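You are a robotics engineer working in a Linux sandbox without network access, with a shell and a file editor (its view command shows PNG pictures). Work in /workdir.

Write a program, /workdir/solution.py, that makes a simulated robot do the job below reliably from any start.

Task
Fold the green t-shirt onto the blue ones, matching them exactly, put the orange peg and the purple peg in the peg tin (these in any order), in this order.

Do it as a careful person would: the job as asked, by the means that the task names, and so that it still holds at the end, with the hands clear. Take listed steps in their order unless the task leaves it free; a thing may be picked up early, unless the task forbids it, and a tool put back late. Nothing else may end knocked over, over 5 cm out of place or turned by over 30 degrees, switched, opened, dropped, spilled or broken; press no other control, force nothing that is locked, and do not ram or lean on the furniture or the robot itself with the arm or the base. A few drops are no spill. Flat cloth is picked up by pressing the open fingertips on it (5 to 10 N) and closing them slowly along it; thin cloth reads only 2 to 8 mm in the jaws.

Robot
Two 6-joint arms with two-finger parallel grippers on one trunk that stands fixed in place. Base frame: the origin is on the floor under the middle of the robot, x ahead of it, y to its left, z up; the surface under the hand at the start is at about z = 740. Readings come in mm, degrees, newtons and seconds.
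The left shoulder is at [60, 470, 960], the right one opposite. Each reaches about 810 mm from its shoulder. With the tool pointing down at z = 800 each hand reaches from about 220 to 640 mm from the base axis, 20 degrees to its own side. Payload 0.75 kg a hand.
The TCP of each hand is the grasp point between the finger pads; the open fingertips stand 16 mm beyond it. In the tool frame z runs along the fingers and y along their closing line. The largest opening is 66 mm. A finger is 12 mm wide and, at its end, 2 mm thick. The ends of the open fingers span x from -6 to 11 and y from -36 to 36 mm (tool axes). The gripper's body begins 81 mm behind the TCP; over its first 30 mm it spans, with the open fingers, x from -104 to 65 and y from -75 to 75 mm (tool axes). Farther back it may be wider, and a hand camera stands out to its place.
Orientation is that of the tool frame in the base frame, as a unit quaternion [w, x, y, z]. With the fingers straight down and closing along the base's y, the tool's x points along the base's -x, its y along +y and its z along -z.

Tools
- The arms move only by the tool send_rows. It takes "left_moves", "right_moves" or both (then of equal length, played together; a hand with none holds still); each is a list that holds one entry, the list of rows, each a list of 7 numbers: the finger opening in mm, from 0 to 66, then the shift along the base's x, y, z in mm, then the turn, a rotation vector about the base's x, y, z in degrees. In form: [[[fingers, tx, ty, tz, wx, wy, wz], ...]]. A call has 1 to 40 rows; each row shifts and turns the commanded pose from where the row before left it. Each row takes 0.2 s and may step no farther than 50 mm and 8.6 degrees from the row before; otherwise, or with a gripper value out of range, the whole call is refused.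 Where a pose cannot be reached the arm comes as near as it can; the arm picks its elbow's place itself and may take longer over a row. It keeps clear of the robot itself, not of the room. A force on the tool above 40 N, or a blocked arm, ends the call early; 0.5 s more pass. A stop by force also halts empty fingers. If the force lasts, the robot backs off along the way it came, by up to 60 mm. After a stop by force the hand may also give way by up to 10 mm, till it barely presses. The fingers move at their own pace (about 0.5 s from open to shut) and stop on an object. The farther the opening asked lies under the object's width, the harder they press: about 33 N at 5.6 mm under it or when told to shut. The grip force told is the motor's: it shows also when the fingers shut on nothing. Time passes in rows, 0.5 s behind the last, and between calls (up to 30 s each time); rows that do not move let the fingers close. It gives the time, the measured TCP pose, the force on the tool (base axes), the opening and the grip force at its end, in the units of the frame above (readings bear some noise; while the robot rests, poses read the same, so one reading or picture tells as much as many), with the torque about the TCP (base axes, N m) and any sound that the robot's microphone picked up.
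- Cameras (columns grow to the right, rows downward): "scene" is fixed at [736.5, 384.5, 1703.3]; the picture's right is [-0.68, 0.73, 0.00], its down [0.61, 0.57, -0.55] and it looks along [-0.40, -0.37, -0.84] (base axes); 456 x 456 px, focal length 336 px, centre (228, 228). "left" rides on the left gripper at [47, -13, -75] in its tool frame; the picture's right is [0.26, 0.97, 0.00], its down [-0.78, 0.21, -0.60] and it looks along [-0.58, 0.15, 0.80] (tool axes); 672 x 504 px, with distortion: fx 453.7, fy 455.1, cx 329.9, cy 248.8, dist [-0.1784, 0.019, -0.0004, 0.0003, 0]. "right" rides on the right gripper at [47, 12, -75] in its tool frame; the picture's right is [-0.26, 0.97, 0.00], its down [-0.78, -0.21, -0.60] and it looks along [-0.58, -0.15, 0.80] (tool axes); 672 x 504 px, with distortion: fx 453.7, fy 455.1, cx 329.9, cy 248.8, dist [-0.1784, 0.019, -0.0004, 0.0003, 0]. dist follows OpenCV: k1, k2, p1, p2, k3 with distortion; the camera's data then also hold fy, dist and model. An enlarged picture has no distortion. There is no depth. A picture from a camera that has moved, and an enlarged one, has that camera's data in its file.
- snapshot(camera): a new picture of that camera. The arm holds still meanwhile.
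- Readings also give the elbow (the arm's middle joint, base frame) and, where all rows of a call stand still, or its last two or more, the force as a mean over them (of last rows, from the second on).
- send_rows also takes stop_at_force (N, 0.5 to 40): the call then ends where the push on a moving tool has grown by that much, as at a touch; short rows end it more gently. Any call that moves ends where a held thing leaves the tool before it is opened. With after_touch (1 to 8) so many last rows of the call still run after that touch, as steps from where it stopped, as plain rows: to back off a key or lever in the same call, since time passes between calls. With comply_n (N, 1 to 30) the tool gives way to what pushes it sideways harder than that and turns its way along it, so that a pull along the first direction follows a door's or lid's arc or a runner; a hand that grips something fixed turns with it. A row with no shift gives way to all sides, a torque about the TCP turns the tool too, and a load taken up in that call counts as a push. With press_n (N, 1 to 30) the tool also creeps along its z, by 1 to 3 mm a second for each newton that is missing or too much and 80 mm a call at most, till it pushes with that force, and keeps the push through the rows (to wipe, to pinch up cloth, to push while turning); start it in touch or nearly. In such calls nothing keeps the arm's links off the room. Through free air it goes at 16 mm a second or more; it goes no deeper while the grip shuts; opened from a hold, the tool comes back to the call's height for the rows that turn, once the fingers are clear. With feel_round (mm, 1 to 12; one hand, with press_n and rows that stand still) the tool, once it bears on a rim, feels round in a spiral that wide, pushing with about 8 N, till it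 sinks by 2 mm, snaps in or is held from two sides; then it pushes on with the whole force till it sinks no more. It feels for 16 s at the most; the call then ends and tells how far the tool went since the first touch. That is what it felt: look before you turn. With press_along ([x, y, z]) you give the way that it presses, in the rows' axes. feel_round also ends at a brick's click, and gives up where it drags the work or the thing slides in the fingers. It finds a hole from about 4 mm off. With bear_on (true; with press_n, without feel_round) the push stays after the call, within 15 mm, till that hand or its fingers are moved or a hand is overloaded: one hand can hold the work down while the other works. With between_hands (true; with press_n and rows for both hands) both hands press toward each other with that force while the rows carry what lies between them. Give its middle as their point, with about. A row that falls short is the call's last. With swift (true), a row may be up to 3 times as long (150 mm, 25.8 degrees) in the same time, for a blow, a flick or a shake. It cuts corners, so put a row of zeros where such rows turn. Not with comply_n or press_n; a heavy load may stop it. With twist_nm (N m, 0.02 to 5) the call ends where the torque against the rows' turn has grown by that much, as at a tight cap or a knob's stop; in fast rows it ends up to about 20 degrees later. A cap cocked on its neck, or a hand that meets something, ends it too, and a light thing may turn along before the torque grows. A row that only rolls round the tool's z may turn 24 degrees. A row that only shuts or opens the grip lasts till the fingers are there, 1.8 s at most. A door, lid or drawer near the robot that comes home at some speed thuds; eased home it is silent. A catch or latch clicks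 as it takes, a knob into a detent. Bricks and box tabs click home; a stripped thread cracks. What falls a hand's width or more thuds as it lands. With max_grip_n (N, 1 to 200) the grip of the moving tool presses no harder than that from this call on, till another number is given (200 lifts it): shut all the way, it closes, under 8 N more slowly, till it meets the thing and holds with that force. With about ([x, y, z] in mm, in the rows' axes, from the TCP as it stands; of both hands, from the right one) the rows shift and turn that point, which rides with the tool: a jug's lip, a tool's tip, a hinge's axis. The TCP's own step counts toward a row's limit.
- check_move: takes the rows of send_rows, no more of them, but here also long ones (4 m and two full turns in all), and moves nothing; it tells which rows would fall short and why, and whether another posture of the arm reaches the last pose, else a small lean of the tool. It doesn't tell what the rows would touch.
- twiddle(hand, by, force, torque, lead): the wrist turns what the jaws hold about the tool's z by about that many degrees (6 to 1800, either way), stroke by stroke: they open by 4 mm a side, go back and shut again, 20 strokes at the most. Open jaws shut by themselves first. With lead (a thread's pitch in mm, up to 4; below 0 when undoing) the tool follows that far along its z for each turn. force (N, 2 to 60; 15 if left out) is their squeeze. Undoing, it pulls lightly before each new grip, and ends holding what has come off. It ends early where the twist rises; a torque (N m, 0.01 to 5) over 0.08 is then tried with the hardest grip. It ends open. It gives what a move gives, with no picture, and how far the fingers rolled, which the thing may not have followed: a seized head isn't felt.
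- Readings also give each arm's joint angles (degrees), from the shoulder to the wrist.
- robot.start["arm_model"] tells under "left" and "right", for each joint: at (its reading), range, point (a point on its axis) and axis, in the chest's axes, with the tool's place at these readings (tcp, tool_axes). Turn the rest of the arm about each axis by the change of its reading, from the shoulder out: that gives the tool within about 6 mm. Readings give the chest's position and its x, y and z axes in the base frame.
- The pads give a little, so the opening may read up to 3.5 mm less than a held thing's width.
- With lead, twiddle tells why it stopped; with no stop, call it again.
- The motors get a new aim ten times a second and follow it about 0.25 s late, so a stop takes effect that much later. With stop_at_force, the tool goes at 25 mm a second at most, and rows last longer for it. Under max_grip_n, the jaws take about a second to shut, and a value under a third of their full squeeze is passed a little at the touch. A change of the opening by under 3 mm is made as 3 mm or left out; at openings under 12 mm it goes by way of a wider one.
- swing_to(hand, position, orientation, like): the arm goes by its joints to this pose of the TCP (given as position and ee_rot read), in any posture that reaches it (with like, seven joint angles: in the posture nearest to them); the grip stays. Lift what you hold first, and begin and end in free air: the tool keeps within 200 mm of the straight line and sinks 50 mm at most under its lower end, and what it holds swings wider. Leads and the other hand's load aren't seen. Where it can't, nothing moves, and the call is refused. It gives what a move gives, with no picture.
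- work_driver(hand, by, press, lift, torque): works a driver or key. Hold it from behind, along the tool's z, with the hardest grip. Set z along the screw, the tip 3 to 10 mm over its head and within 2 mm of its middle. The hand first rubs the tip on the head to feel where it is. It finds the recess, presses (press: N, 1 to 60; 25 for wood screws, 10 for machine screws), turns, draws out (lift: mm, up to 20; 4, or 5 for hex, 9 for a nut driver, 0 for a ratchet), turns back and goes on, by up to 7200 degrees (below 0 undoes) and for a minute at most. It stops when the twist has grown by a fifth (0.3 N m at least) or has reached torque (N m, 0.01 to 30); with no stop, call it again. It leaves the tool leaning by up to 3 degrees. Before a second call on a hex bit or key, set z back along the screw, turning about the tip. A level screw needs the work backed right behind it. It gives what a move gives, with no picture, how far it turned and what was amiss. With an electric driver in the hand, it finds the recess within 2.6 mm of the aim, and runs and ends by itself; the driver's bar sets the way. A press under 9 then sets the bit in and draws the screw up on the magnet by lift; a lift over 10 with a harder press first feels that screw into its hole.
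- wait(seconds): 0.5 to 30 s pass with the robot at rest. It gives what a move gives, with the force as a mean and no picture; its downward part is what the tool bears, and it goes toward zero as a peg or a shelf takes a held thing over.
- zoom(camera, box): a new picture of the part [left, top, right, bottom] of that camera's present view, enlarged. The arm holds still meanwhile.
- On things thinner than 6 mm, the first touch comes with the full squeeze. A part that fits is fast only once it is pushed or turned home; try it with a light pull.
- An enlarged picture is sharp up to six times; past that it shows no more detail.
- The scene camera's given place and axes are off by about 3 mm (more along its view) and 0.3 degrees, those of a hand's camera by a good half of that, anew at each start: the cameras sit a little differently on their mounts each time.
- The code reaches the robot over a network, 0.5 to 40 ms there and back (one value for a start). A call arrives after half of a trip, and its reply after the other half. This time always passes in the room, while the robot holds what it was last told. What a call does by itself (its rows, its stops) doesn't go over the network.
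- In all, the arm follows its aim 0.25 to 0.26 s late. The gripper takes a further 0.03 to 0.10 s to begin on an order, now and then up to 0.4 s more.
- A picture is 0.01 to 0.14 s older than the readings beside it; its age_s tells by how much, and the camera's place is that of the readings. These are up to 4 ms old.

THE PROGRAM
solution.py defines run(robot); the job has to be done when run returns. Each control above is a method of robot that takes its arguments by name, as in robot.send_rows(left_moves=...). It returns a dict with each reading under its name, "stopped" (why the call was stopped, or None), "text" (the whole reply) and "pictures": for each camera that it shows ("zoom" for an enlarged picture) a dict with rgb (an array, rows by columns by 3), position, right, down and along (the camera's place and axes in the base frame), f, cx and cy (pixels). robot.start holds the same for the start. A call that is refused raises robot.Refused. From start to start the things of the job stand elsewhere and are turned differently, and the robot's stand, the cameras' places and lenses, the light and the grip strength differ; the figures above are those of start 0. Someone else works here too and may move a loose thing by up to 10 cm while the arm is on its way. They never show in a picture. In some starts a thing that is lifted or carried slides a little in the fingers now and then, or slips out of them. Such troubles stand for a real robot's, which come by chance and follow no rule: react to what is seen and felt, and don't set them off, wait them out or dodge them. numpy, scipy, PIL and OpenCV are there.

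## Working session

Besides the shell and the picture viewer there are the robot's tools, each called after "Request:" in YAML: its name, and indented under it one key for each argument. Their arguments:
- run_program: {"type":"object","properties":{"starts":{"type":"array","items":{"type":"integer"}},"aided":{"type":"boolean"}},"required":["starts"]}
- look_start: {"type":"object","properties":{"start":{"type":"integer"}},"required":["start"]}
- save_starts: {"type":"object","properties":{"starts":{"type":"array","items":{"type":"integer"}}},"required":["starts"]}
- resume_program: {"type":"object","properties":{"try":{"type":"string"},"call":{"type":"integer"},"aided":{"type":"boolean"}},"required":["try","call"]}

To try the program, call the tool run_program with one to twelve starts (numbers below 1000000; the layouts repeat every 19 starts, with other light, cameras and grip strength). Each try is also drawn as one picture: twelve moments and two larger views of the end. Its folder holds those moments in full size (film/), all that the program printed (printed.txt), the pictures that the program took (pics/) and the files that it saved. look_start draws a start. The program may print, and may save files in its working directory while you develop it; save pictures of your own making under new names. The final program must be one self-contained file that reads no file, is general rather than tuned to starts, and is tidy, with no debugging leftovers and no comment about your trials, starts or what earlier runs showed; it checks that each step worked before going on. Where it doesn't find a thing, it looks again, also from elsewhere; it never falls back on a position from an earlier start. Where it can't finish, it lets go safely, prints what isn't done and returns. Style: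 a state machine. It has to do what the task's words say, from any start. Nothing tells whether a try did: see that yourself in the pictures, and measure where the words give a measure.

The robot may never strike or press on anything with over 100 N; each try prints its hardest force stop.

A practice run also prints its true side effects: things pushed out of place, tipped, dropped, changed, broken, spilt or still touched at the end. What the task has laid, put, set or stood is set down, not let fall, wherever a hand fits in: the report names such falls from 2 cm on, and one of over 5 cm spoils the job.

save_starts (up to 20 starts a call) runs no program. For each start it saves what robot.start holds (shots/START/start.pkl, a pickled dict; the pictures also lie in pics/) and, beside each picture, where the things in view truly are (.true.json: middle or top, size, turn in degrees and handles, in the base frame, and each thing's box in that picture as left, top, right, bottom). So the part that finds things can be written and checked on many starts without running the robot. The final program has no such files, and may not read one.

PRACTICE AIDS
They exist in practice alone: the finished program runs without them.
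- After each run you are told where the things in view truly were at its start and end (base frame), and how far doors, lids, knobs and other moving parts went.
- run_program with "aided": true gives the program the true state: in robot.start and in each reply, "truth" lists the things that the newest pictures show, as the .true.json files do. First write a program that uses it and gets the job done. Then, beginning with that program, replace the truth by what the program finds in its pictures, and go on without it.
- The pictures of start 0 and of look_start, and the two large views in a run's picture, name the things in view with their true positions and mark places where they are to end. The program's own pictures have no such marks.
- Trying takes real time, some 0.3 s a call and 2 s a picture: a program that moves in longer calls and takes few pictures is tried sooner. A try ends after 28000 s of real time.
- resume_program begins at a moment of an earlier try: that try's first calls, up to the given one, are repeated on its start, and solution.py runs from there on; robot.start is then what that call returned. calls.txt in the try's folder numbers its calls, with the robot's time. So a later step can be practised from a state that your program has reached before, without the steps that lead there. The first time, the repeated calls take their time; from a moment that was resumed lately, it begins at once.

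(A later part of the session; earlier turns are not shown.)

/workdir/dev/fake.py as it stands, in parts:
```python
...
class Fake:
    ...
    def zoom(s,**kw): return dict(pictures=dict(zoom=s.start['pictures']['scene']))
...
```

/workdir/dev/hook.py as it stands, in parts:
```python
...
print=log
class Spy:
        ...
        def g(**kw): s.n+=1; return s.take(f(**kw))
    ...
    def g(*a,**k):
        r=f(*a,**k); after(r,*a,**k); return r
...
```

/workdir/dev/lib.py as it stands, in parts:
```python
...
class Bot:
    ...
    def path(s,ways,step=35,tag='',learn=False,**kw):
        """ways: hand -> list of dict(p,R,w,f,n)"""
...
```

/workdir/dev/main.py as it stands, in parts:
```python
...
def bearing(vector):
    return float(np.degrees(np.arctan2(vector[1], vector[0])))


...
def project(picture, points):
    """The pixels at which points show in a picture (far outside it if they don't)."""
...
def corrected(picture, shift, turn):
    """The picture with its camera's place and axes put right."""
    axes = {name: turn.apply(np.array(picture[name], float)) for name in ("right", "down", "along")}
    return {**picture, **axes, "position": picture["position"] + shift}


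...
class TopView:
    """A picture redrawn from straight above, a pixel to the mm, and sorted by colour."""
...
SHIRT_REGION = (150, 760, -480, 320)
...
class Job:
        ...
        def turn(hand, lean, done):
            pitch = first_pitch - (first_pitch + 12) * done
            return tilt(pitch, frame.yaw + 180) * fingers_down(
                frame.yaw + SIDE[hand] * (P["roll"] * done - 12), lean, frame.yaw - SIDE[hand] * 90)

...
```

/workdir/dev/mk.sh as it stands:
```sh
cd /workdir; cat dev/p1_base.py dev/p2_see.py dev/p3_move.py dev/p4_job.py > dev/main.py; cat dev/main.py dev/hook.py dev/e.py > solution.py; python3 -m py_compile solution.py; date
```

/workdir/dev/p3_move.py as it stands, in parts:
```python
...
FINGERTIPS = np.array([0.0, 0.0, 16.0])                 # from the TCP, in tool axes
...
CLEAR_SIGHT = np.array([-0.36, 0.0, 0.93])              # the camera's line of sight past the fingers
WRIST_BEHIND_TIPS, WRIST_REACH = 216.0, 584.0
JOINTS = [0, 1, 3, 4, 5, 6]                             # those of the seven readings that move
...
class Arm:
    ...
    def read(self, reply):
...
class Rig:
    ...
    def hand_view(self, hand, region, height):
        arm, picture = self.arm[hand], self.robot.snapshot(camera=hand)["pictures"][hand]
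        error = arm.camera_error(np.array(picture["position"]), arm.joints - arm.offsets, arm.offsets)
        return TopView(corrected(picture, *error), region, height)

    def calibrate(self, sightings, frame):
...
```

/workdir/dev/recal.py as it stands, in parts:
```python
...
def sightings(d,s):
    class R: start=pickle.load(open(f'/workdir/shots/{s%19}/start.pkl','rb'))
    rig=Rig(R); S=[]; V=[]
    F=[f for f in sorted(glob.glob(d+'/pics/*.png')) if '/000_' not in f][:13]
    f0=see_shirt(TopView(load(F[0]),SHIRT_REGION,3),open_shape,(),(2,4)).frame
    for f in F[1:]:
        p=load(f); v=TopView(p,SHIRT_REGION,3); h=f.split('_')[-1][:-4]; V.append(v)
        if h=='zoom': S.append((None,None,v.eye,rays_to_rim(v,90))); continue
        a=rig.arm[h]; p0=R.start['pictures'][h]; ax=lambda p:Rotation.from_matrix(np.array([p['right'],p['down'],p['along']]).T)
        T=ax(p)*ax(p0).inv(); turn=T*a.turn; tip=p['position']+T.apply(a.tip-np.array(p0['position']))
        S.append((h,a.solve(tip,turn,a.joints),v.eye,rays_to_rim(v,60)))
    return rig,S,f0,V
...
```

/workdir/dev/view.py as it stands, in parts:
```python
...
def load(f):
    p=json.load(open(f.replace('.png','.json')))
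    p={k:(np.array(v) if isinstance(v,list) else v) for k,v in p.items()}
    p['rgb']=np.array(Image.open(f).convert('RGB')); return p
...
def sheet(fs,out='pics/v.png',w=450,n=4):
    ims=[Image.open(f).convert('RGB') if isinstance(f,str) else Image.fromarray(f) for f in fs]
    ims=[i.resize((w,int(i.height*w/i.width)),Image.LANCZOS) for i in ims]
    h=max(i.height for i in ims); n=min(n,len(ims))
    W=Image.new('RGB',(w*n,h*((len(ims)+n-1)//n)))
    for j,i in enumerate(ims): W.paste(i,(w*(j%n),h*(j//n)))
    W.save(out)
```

View /workdir/pics/v.png

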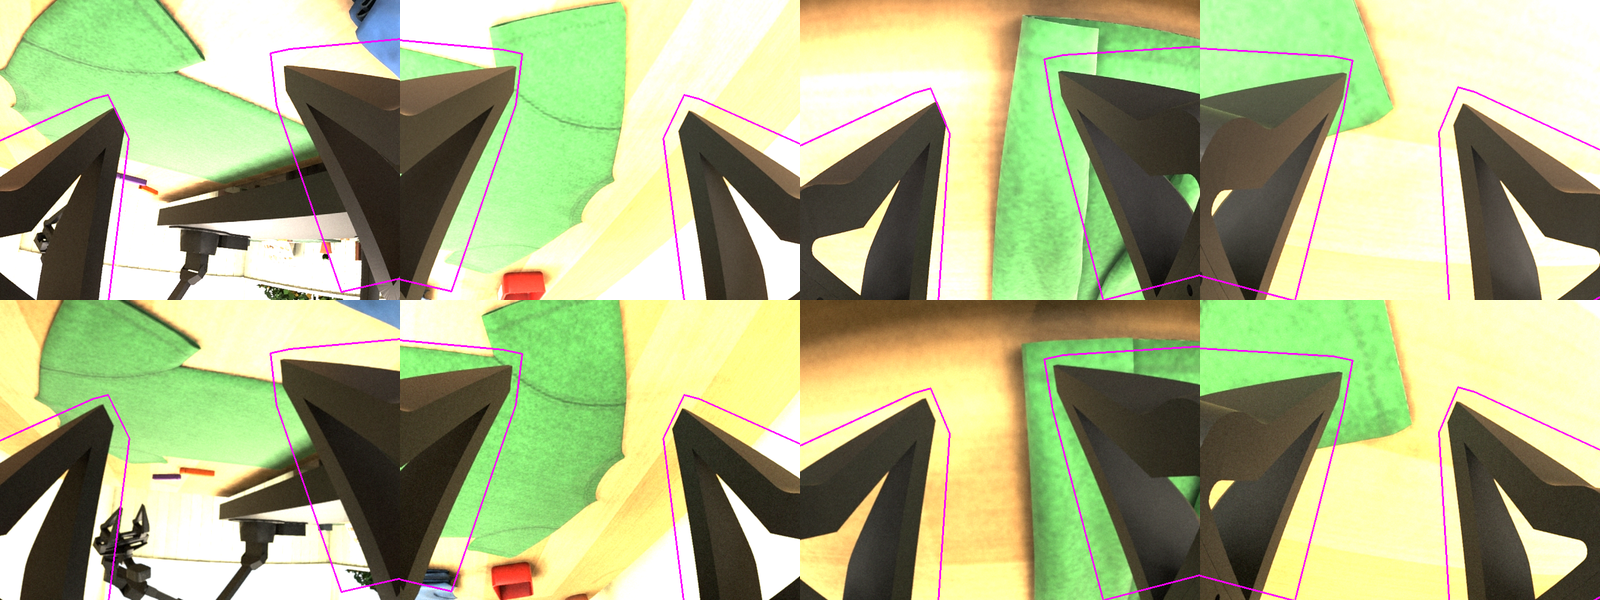

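```bash
cd /workdir; python3 - <<'E'
s=open('dev/p3_move.py').read()
s=s.replace('''WRIST_BEHIND_TIPS,''','''FINGER = np.array([(x, y, z) for xs, ys, z in (((-8, 13), (-2, 5), 18), ((-14, 20), (-2, 20), -15),
                                               ((-36, 30), (-2, 44), -56)) for x in xs for y in ys])
WRIST_BEHIND_TIPS,''',1)
s=s.replace('''        return TopView(corrected(picture, *error), region, height)
''','''        picture = corrected(picture, *error)
        picture["rgb"] = np.array(picture["rgb"])
        for side in (1, -1):
            finger = arm.tip + arm.turn.apply((FINGER + (0, arm.width / 2, 0)) * (1, side, 1) - FINGERTIPS)
            cv2.fillConvexPoly(picture["rgb"], cv2.convexHull(np.int32(project(picture, finger))), 0)
        return TopView(picture, region, height)
''')
open('dev/p3_move.py','w').write(s)
s=open('dev/recal.py').read()
s=s.replace("        S.append((h,a.solve","""        for side in (1,-1): cv2.fillConvexPoly(p['rgb'],cv2.convexHull(np.int32(project(p,tip+turn.apply((FINGER+(0,33,0))*(1,side,1)-FINGERTIPS)))),0)
        v=V[-1]=TopView(p,SHIRT_REGION,3)
        S.append((h,a.solve""")
open('dev/recal.py','w').write(s)
E
sh dev/mk.sh; python3 dev/recal.py 030 230 243 233 228 229 238 237;  python3 - <<'E'
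import sys,glob; sys.path.insert(0,'/workdir/dev')
from view import *
fs=[]
for s in (229,237,241,232,228,234):
    im=np.array(Image.open(sorted(glob.glob(f'/workdir/runs/030_start{s}/top_*_end.png'))[0])); fs.append(im[40:-40,40:-40].copy())
for s in (229,237,241,232,228,234):
    im=np.array(Image.open(sorted(glob.glob(f'/workdir/runs/030_start{s}/pics/*zoom.png'))[-1]).convert('RGB')); h=im.shape[0]//6; fs.append(im[h:-h,h:-h].copy())
sheet(fs,'/workdir/pics/v.png',w=290,n=6)
E
```

```text
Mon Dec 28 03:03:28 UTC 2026
230 True [ 97  90  97  97  98  98  93  93 100  98  98  97] [ -0.4   0.3  -0.5   0.6   2.9  -0.4   1.2   0.    0.   -2.2   1.5  -3.1  -3.9 -10.5 -11.    0.3   0.1   0.3   1.2   1.6   0.3] 10
243 True [100 100  70 100  97  93  95 100  92 100  97 100] [ 0.4  0.5 -1.   0.2  0.7  2.9 -0.2  0.7 -1.7 -0.6  4.3  0.2 -4.8 -0.3  3.6  0.4 -0.1 -0.2  3.8  8.1 -0.5] 8
233 True [ 99  80  67  92 100  98  98 100 100 100  98  99] [-0.2  0.9 -1.1  2.  -0.4  1.   1.4 -0.1  0.3 -5.1 -0.9 -1.4  0.   1.   2.5 -0.2  0.1 -0.3  2.9 -2.4 -0.5] 15
228 True [100  90  88  98 100  93  90  93 100 100 100 100] [ 0.3  1.1 -2.  -0.1  1.6 -1.7 -0.9 -0.3 -0.   3.2 -0.3  2.   2.9  0.5 -1.1  0.2 -0.   0.2  5.6  3.   0.3] 7
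229 True [100  97  97 100  98 100  98  97  97 100 100 100] [-0.1 -0.2  0.4  1.9  0.2  0.6  0.7  0.2 -0.2 -2.4  2.8  5.7  2.6  1.9  3.1 -0.2 -0.1  0.1  2.5 -3.2 -0. ] 9
238 True [100  63  87 100  97  78 100  93  98 100  98 100] [ 0.9  0.3 -0.9 -1.7  1.  -1.2 -0.   0.1  0.2  0.3 -0.5  0.6 -0.7 -0.9 -0.8 -0.1  0.2  0.2 -3.6 -5.3  0.3] 10
237 True [100  98  78 100  97  95  73  98  98 100  97 100] [ 0.8  0.2 -0.2 -0.5 -1.7 -0.1 -1.4  0.3 -0.4  3.1  1.9  2.1 -0.7  0.3 -1.7 -0.1 -0.1 -0.5 -2.9  4.2 -0.7] 11
```

View /workdir/pics/v.png

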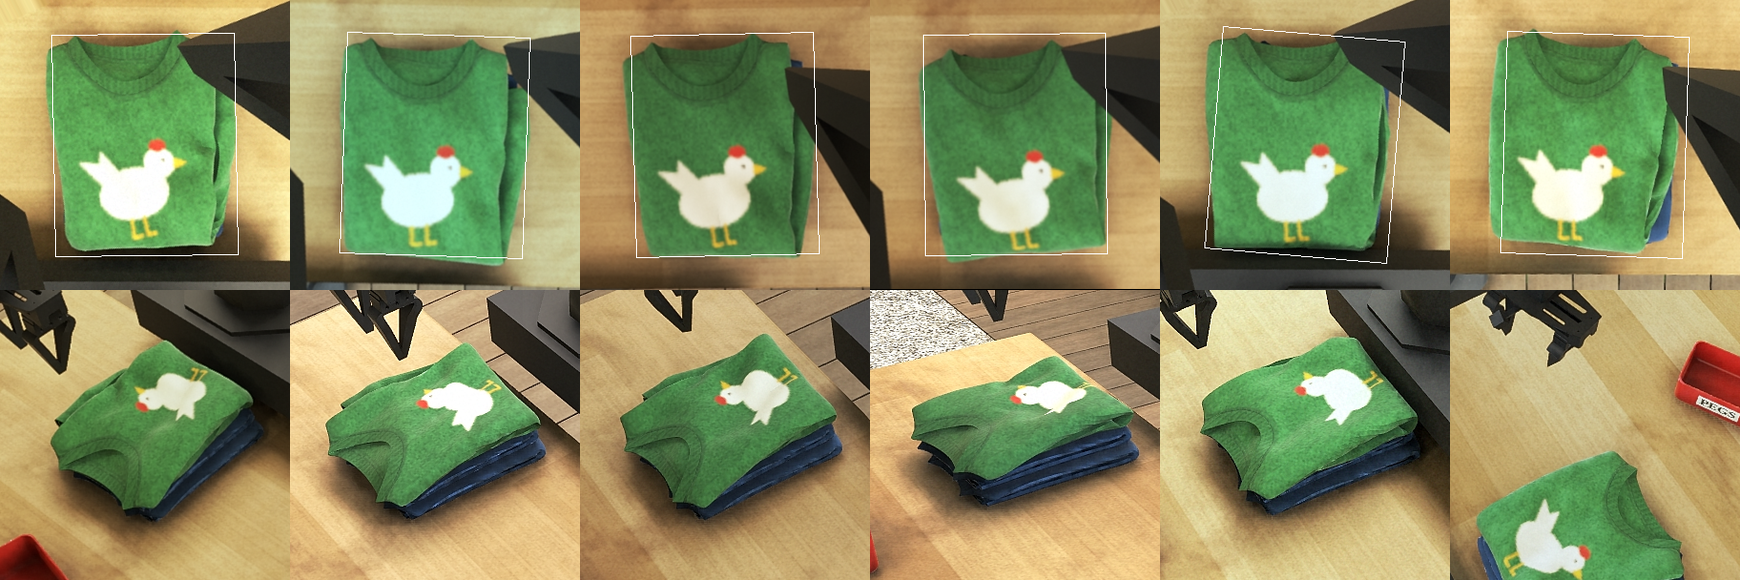

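```bash
cd /workdir
python3 - <<'E'
import sys,glob; sys.path.insert(0,'/workdir/dev')
from view import *
fs=[]
for d in sorted(glob.glob('/workdir/runs/019_*'))[:6]:
    R=sorted(glob.glob(d+'/pics/*right.png')); fs+=[R[-2],R[-1]]
sheet(fs,'/workdir/pics/v.png',w=280,n=6)
import json,pickle
from main import *
for k in range(19):
    T={}
    for f in glob.glob(f'/workdir/shots/{k}/pics/*.true.json'):
        d=json.load(open(f)); d=d if isinstance(d,list) else [v for v in d.values() if isinstance(v,list)][0]
        for o in d: T[o['name']]=o
    t=T.get('peg tin'); g=T['green t-shirt']; a,b=np.array(g['own_corners'][:2]); m=(a+b)/2
    print(k,m[:2],round(bearing(np.array(g['neck'])-m),1),t and (t['centre'][:2],t['yaw'],t['size']))
E
```

```text
0 [182.  -20.5] 0.1 ([575.0, -424.0], -77.0, [130.0, 85.0, 45.0])
1 [193.  -20.5] 0.1 ([569.0, -369.0], -101.0, [130.0, 85.0, 45.0])
2 [182.  -20.5] 0.1 ([592.0, -334.0], -86.0, [130.0, 85.0, 45.0])
3 [185.5 -90.5] -1.1 None
4 [231.5 -70.5] 0.1 None
5 [ 181.5 -120.5] 0.1 ([509.0, -520.0], -89.0, [130.0, 85.0, 45.0])
6 [ 231.5 -120.5] 0.1 ([663.0, -448.0], -58.0, [130.0, 85.0, 45.0])
7 [204.   -5.5] -0.3 None
8 [182.  -20.5] 0.1 ([560.0, -358.0], -89.0, [130.0, 85.0, 45.0])
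9 [208.5 -50.5] 1.9 None
10 [209.  -42.5] -1.6 ([670.0, -386.0], -96.0, [130.0, 85.0, 45.0])
11 [232.  -70.5] 0.1 ([607.0, -446.0], -70.0, [130.0, 85.0, 45.0])
12 [182.  -20.5] 0.1 ([559.0, -361.0], -90.0, [130.0, 85.0, 45.0])
13 [ 253.5 -164. ] -1.3 None
14 [212.5 -31.5] -6.0 ([522.0, -514.0], -69.0, [130.0, 85.0, 45.0])
15 [ 181.5 -120.5] 0.1 ([532.0, -481.0], -78.0, [130.0, 85.0, 45.0])
16 [209. -53.] 2.2 ([580.0, -418.0], -72.0, [130.0, 85.0, 45.0])
17 [249.  -59.5] -3.0 ([620.0, -440.0], -79.0, [130.0, 85.0, 45.0])
18 [181.5 -70.5] 0.1 None
```

View /workdir/pics/v.png

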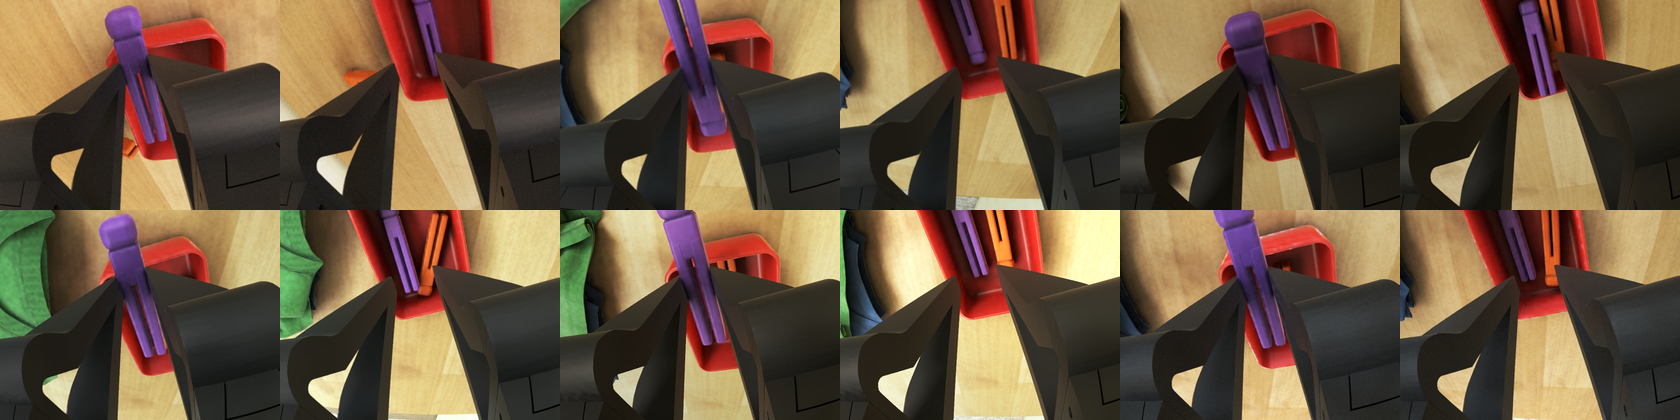

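```bash
cd /workdir; wc -l dev/*.py; cat dev/mk.sh
```

```text
    42 dev/cal.py
    82 dev/design.py
     6 dev/e.py
    38 dev/fake.py
   102 dev/hook.py
    25 dev/kin.py
    14 dev/lay.py
   267 dev/lib.py
     8 dev/lib0.py
  1137 dev/main.py
    13 dev/multi.py
    15 dev/off.py
    90 dev/p1_base.py
   279 dev/p2_see.py
   324 dev/p3_move.py
   444 dev/p4_job.py
    37 dev/probe.py
    33 dev/recal.py
     7 dev/rs.py
    11 dev/sep.py
    20 dev/seq.py
     8 dev/show.py
    16 dev/stg.py
    34 dev/view.py
    11 dev/vv.py
    14 dev/wid.py
  3077 total
cd /workdir; cat dev/p1_base.py dev/p2_see.py dev/p3_move.py dev/p4_job.py > dev/main.py; cat dev/main.py dev/hook.py dev/e.py > solution.py; python3 -m py_compile solution.py; date
```

```bash
cd /workdir; cat dev/p1_base.py dev/p2_see.py
```

```text
"""Fold the green t-shirt onto the pile of blue ones, then put both pegs in the tin.

Lengths are in mm and angles in degrees, in the robot's base frame unless said otherwise.
"""
from collections import Counter
from dataclasses import dataclass
from enum import Enum, auto
from itertools import zip_longest

import cv2
import numpy as np
from scipy.optimize import least_squares
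from scipy.spatial.transform import Rotation

TABLE = 740.0
UP = np.array([0.0, 0.0, 1.0])
SIDE = {"left": 1, "right": -1}
BODY_FRONT, BODY_HEIGHTS = 180.0, (776.0, 840.0)  # the robot's trunk overhangs the table


class Trouble(Exception):
    """The job cannot be carried on."""


# ---------------------------------------------------------------- geometry

def way(angle):
    """The level unit vector at this angle from the base's x."""
    return np.array([np.cos(np.radians(angle)), np.sin(np.radians(angle)), 0.0])


def bearing(vector):
    return float(np.degrees(np.arctan2(vector[1], vector[0])))


def wrap(angle, period=360):
    return (angle + period / 2) % period - period / 2


def spot(x, y, height=0.0):
    return np.array([x, y, TABLE + height])


def tilt(lean, toward):
    """The rotation that swings downward fingers by lean toward a direction."""
    return Rotation.from_rotvec(np.radians(lean) * way(toward - 90))


def fingers_down(yaw=0.0, lean=0.0, toward=0.0):
    """Fingers pointing down and closing across the direction yaw, then leaned."""
    return tilt(lean, toward) * Rotation.from_euler("yz", [180, yaw], degrees=True)


@dataclass
class Frame:
    """A thing's own axes on the table: u along its yaw, v to the left of that."""
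    x: float
    y: float
    yaw: float

    def at(self, u, v, height=0.0):
        return spot(self.x, self.y, height) + u * way(self.yaw) + v * way(self.yaw + 90)

    def axes(self):
        return np.array([way(self.yaw)[:2], way(self.yaw + 90)[:2]])

    def to_base(self, points):
        return np.asarray(points) @ self.axes() + (self.x, self.y)

    def to_own(self, points):
        return (np.asarray(points)[..., :2] - (self.x, self.y)) @ self.axes().T

    def shifted(self, by):
        return Frame(self.x + by[0], self.y + by[1], self.yaw)


def from_polygon(points, polygon):
    """For each point: how far it lies outside a clockwise polygon, and the nearest side's way."""
    sides = np.roll(polygon, -1, axis=0) - polygon
    lengths = np.linalg.norm(sides, axis=1) + 1e-9
    ways = sides / lengths[:, None]
    offsets = np.asarray(points, float)[:, None, :2] - polygon
    along = np.clip((offsets * ways).sum(-1), 0, lengths)
    gaps = np.linalg.norm(offsets - along[..., None] * ways, axis=-1)
    across = ways[:, 0] * offsets[..., 1] - ways[:, 1] * offsets[..., 0]
    nearest = (gaps - 1e-6 * np.abs(across)).argmin(1)
    each = np.arange(len(offsets))
    return np.copysign(gaps[each, nearest], across[each, nearest]), ways[nearest]


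# ---------------------------------------------------------------- the things' shapes

SHIRT_LENGTH = 451.0
SHIRT_MIDDLE = 235.0
NECK = [(440, 65), (451, 54), (440, 35), (434, 12)]
OPEN_SIDE = [(0, 166.5), (264, 167), (247, 203), (337, 258), (346, 252), (409, 140)]
FOLDED_LENGTH, FOLDED_WIDTH = 229.0, 189.0


def mirrored(left, right=None):
    """A clockwise outline from its left half, listed from back to front."""
    return np.array(left + [(u, -v) for u, v in reversed(right or left)], float)


@dataclass
class Solid:
    """A thing whose outline, in its own frame, stands between two heights."""
    outline: np.ndarray
    low: float
    high: float
    grounds: tuple = ("wood",)

    @property
    def size(self):
        return np.ptp(self.outline, axis=0)


PILE = Solid(mirrored([(-112, 72), (-100, 85), (82, 88), (95, 62), (106, 50), (97, 22)]), 7, 36)
TIN = Solid(mirrored([(-64, 35), (-57, 42), (57, 42), (64, 35)]), 4, 45)
PEG = Solid(mirrored([(-43, 7.5), (43, 7.5)]), 3, 13, ("wood", "green", "blue"))


def folded_side(near, far):
    """A side folded in, by its half width at the hem and at the shoulder."""
    return [(0, near), (440 - (far - 65) * 0.42, far)]


def open_shape():
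    """The shirt's outline in its own frame: u from the hem to the collar."""
    return mirrored(OPEN_SIDE + NECK)


def one_side_shape(near, far):
    return mirrored(OPEN_SIDE + NECK, folded_side(near, far) + NECK)


def strip_shape(near, far):
    return mirrored(folded_side(near, far) + NECK)


def packet_shape(half_width):
    """The fully folded shirt, about its middle."""
    collar = [(u - SHIRT_LENGTH + FOLDED_LENGTH / 2, v)
              for u, v in folded_side(0, half_width)[1:] + NECK]
    return mirrored([(-FOLDED_LENGTH / 2, half_width)] + collar)


# ---------------------------------------------------------------- seeing

def project(picture, points):
    """The pixels at which points show in a picture (far outside it if they don't)."""
    rays = np.asarray(points, float) - picture["position"]
    depth = np.maximum(rays @ picture["along"], 1e-3)
    x, y = rays @ picture["right"] / depth, rays @ picture["down"] / depth
    if picture.get("dist") is not None:
        k1, k2, p1, p2, k3 = picture["dist"]
        r2 = np.minimum(x * x + y * y, 1.6)
        gain = 1 + r2 * (k1 + r2 * (k2 + r2 * k3))
        x, y = (x * gain + 2 * p1 * x * y + p2 * (r2 + 2 * x * x),
                y * gain + 2 * p2 * x * y + p1 * (r2 + 2 * y * y))
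    return np.stack([picture["cx"] + picture["f"] * x,
                     picture["cy"] + picture.get("fy", picture["f"]) * y], -1)


def corrected(picture, shift, turn):
    """The picture with its camera's place and axes put right."""
    axes = {name: turn.apply(np.array(picture[name], float)) for name in ("right", "down", "along")}
    return {**picture, **axes, "position": picture["position"] + shift}


def around(point, reach):
    """A square region of the table: (least x, most x, least y, most y)."""
    return point[0] - reach, point[0] + reach, point[1] - reach, point[1] + reach


def distance_to(mask):
    return cv2.distanceTransform(np.uint8(~mask), cv2.DIST_L2, 3)


class TopView:
    """A picture redrawn from straight above, a pixel to the mm, and sorted by colour."""

    def __init__(self, picture, region, height):
        self.eye = np.asarray(picture["position"], float)
        self.z = TABLE + height
        x, y = np.mgrid[region[0]:region[1], region[2]:region[3]]
        self.corner = np.array([region[0], region[2]])
        pixels = np.float32(project(picture, np.dstack([x, y, np.full(x.shape, self.z)])) - 0.5)
        size = np.array(picture["rgb"].shape[1::-1])
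        seen = ((pixels > 1) & (pixels < size - 2)).all(-1)
        for z in BODY_HEIGHTS:
            seen &= x + (self.eye[0] - x) * max(z - self.z, 0) / (self.eye[2] - self.z) > BODY_FRONT
        pixels = np.clip(pixels, 0, size - 1).astype(np.float32)
        self.rgb = cv2.remap(picture["rgb"], pixels, None, cv2.INTER_LINEAR)
        smooth = cv2.GaussianBlur(np.float32(self.rgb) / 255, (0, 0), 1.0)
        hue, depth, light = cv2.split(cv2.cvtColor(smooth, cv2.COLOR_RGB2HSV))
        hue = (hue + 25) % 360 - 25

        def tint(low, high, least_depth, least_light):
            return seen & (hue > low) & (hue < high) & (depth > least_depth) & (light > least_light)

        lit_wood = tint(24, 66, 0.2, 0.42)

        def of_wood(values, otherwise):
            return np.median(values[lit_wood]) if lit_wood.any() else otherwise

        redness = np.log((smooth[..., 0] + 0.02) / (smooth[..., 1] + 0.02))
        shade = np.clip((0.92 - light / of_wood(light, 0.8)) / 0.22, 0, 1)
        ruddy = redness > of_wood(redness, 0.2) + 0.19 + 0.12 * shade
        usual = of_wood(depth, 0.4)
        self.colour = {
            "green": tint(72, 165, 0.25, 0.09),
            "blue": tint(195, 240, 0.24, 0.07),
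            "purple": tint(250, 335, 0.22, 0.12),
            "red": tint(-25, 14, 0.45, 0.12),
            "orange": tint(5, 36, 0.45, 0.2) & ruddy,
            "wood": tint(13, 66, 0.55 * usual, 0.42) | tint(13, 66, 0.8 * usual, 0.16),
        }

    def patches(self, colour, least_area):
        """The patches of a colour, holes filled, the largest first."""
        mask = cv2.morphologyEx(np.uint8(self.colour[colour]), cv2.MORPH_OPEN, np.ones((3, 3)))
        mask = cv2.morphologyEx(mask, cv2.MORPH_CLOSE, np.ones((5, 5)))
        rims = cv2.findContours(mask, cv2.RETR_EXTERNAL, cv2.CHAIN_APPROX_NONE)[0]
        rims = sorted((r for r in rims if cv2.contourArea(r) >= least_area),
                      key=cv2.contourArea, reverse=True)
        return [cv2.drawContours(np.zeros_like(mask), [r], -1, 1, -1) > 0 for r in rims]

    def points(self, mask):
        return np.argwhere(mask) + self.corner

    def rim(self, patch, grounds=("wood",)):
        """Points where a patch truly ends: not where the robot or the picture's edge cuts it."""
        ground = np.any([self.colour[g] for g in grounds], axis=0) & ~patch
        ground = cv2.morphologyEx(np.uint8(ground), cv2.MORPH_OPEN, np.ones((4, 4))) > 0
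        to_patch, to_ground = distance_to(patch), distance_to(ground)
        own = to_patch <= to_ground
        return self.points(own & (distance_to(~own) < 1.2) & (to_ground < 7)).astype(float)

    def silhouette(self, solid, frame):
        """The outline that a solid has in this view: each side from its foot or from its top."""
        corners = frame.to_base(solid.outline)
        ends = np.stack([corners, np.roll(corners, -1, axis=0)], 1) - self.eye[:2]
        (ax, ay), (bx, by) = ends.transpose(1, 2, 0)
        height = np.where(ay * bx > ax * by, solid.high, solid.low)
        scale = (self.eye[2] - self.z) / (self.eye[2] - TABLE - height)
        return (self.eye[:2] + ends * scale[:, None, None]).reshape(-1, 2)


@dataclass
class Fit:
    """An outline laid over rim points."""
    values: np.ndarray  # x, y, yaw and whatever else was left free
    share: float        # of the points that lie on the outline
    hold: float         # mm of rim that fix it in its loosest direction

    @property
    def frame(self):
        return Frame(*self.values[:3])


def fit_outline(points, outline, guesses, near=6.0):
    """Lay outline(*values) over the points from each guess; all its sides may shrink a little."""
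    if len(points) < 36:
        return Fit(np.array(guesses[0], float), 0.0, 0.0)
    every = max(3.0, len(points) / 250)
    points = np.random.default_rng(0).permutation(points)[:int(len(points) / every)]

    def misses(values, guess):
        gaps = from_polygon(points, outline(*values[:-1]))[0] - values[-1]
        return np.r_[gaps, 0.03 * (values[:-1] - guess), [0.15 * values[-1]] * 100]

    results = []
    for guess in guesses:
        values = np.r_[guess, 0.0]
        for scale in (4 * near, near / 2):
            result = least_squares(misses, values, loss="cauchy", f_scale=scale,
                                   max_nfev=30, args=(guess,))
            values = result.x
        results.append(result)
    best = min(results, key=lambda result: result.cost).x
    gaps, ways = from_polygon(points, outline(*best[:-1]))
    on = ways[np.abs(gaps - best[-1]) < near]
    return Fit(best[:-1], len(on) / len(points), every * np.linalg.eigvalsh(on.T @ on)[0])


def see_solid(view, colour, solid, yaws=None):
    """The frame of a solid of this colour, or None. Without yaws it may lie any way."""
    length, width = solid.size
    for patch in view.patches(colour, length * width / 4)[:4]:
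        points = view.points(patch)
        if len(points) > 3.5 * length * width:
            continue
        axis = bearing(np.linalg.eigh(np.cov(points.T))[1][:, 1])
        guesses = [(*(points.mean(0) + shift * way(yaw)[:2]), yaw)
                   for yaw in yaws or (axis, axis + 45, axis + 90, axis + 135) for shift in (-20, 20)]
        fit = fit_outline(view.rim(patch, solid.grounds),
                          lambda *v: view.silhouette(solid, Frame(*v)), guesses, min(7, width / 3.5))
        if fit.share > 0.6 and fit.hold > width / 4:
            return Frame(*fit.values[:2], wrap(fit.values[2], 180))
    return None


def see_peg(view, colour):
    return see_solid(view, colour, PEG)


def see_pile(view):
    return see_solid(view, "blue", PILE, yaws=(-15, 15))


def see_tin(view):
    return see_solid(view, "red", TIN)


def shirt_rim(view):
    patches = view.patches("green", 1500)
    return view.rim(np.any(patches, axis=0), ("wood", "blue")) if patches else np.zeros((0, 2))


def rays_to_rim(view, most):
    """Rays from the camera to points on the shirt's rim, leaving out those seen at a slant."""
    rim = shirt_rim(view)
    rays = np.c_[rim, np.full(len(rim), view.z)] - view.eye
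    rays = rays[np.linalg.norm(rays, axis=1) < -2 * rays[:, 2]]
    return np.random.default_rng(0).permutation(rays)[:most]


@dataclass
class Shirt:
    """The shirt as it lies: its frame, its shape there, and how much of its rim fits that."""
    frame: Frame
    shape: np.ndarray
    share: float

    def outline(self):
        return self.frame.to_base(self.shape)

    def half_width(self, u):
        return float(np.interp(u, *self.shape[:2].T))


def see_shirt(view, shape, sizes, heights):
    """The shirt with this shape and about these sizes, or None if too little of it shows."""
    points = shirt_rim(view)
    if len(points) < 180:
        return None
    usual = shape(*sizes)
    centre = (usual.min(0) + usual.max(0)) / 2
    middle = (points.min(0) + points.max(0)) / 2
    guesses = [(*(middle - Frame(0, 0, yaw).to_base(centre)), yaw, *sizes) for yaw in (-15, 0, 15)]
    fit = fit_outline(points, lambda *v: view.silhouette(Solid(shape(*v[3:]), *heights), Frame(*v[:3])),
                      guesses, near=8.0)
    return Shirt(fit.frame, shape(*fit.values[3:]), fit.share) if fit.hold > 40 else None


def see_edge(view, edge, inward):
    """How far inward of the point edge the shirt's rim runs in a close view, or None."""
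    depth, along = Frame(*edge[:2], inward).to_own(shirt_rim(view)).T
    near = (np.abs(along) < 40) & (np.abs(depth) < 45)
    return float(np.median(depth[near])) if near.sum() > 15 else None


def see_shift(view, rim, outline):
    """How far rim points in a close view lie from where their outline was thought to be."""
    fit = fit_outline(rim, lambda x, y: outline + (x, y), [(0.0, 0.0)])
    return np.r_[fit.values, 0] if fit.share > 0.5 and np.linalg.norm(fit.values) < 40 else None
```

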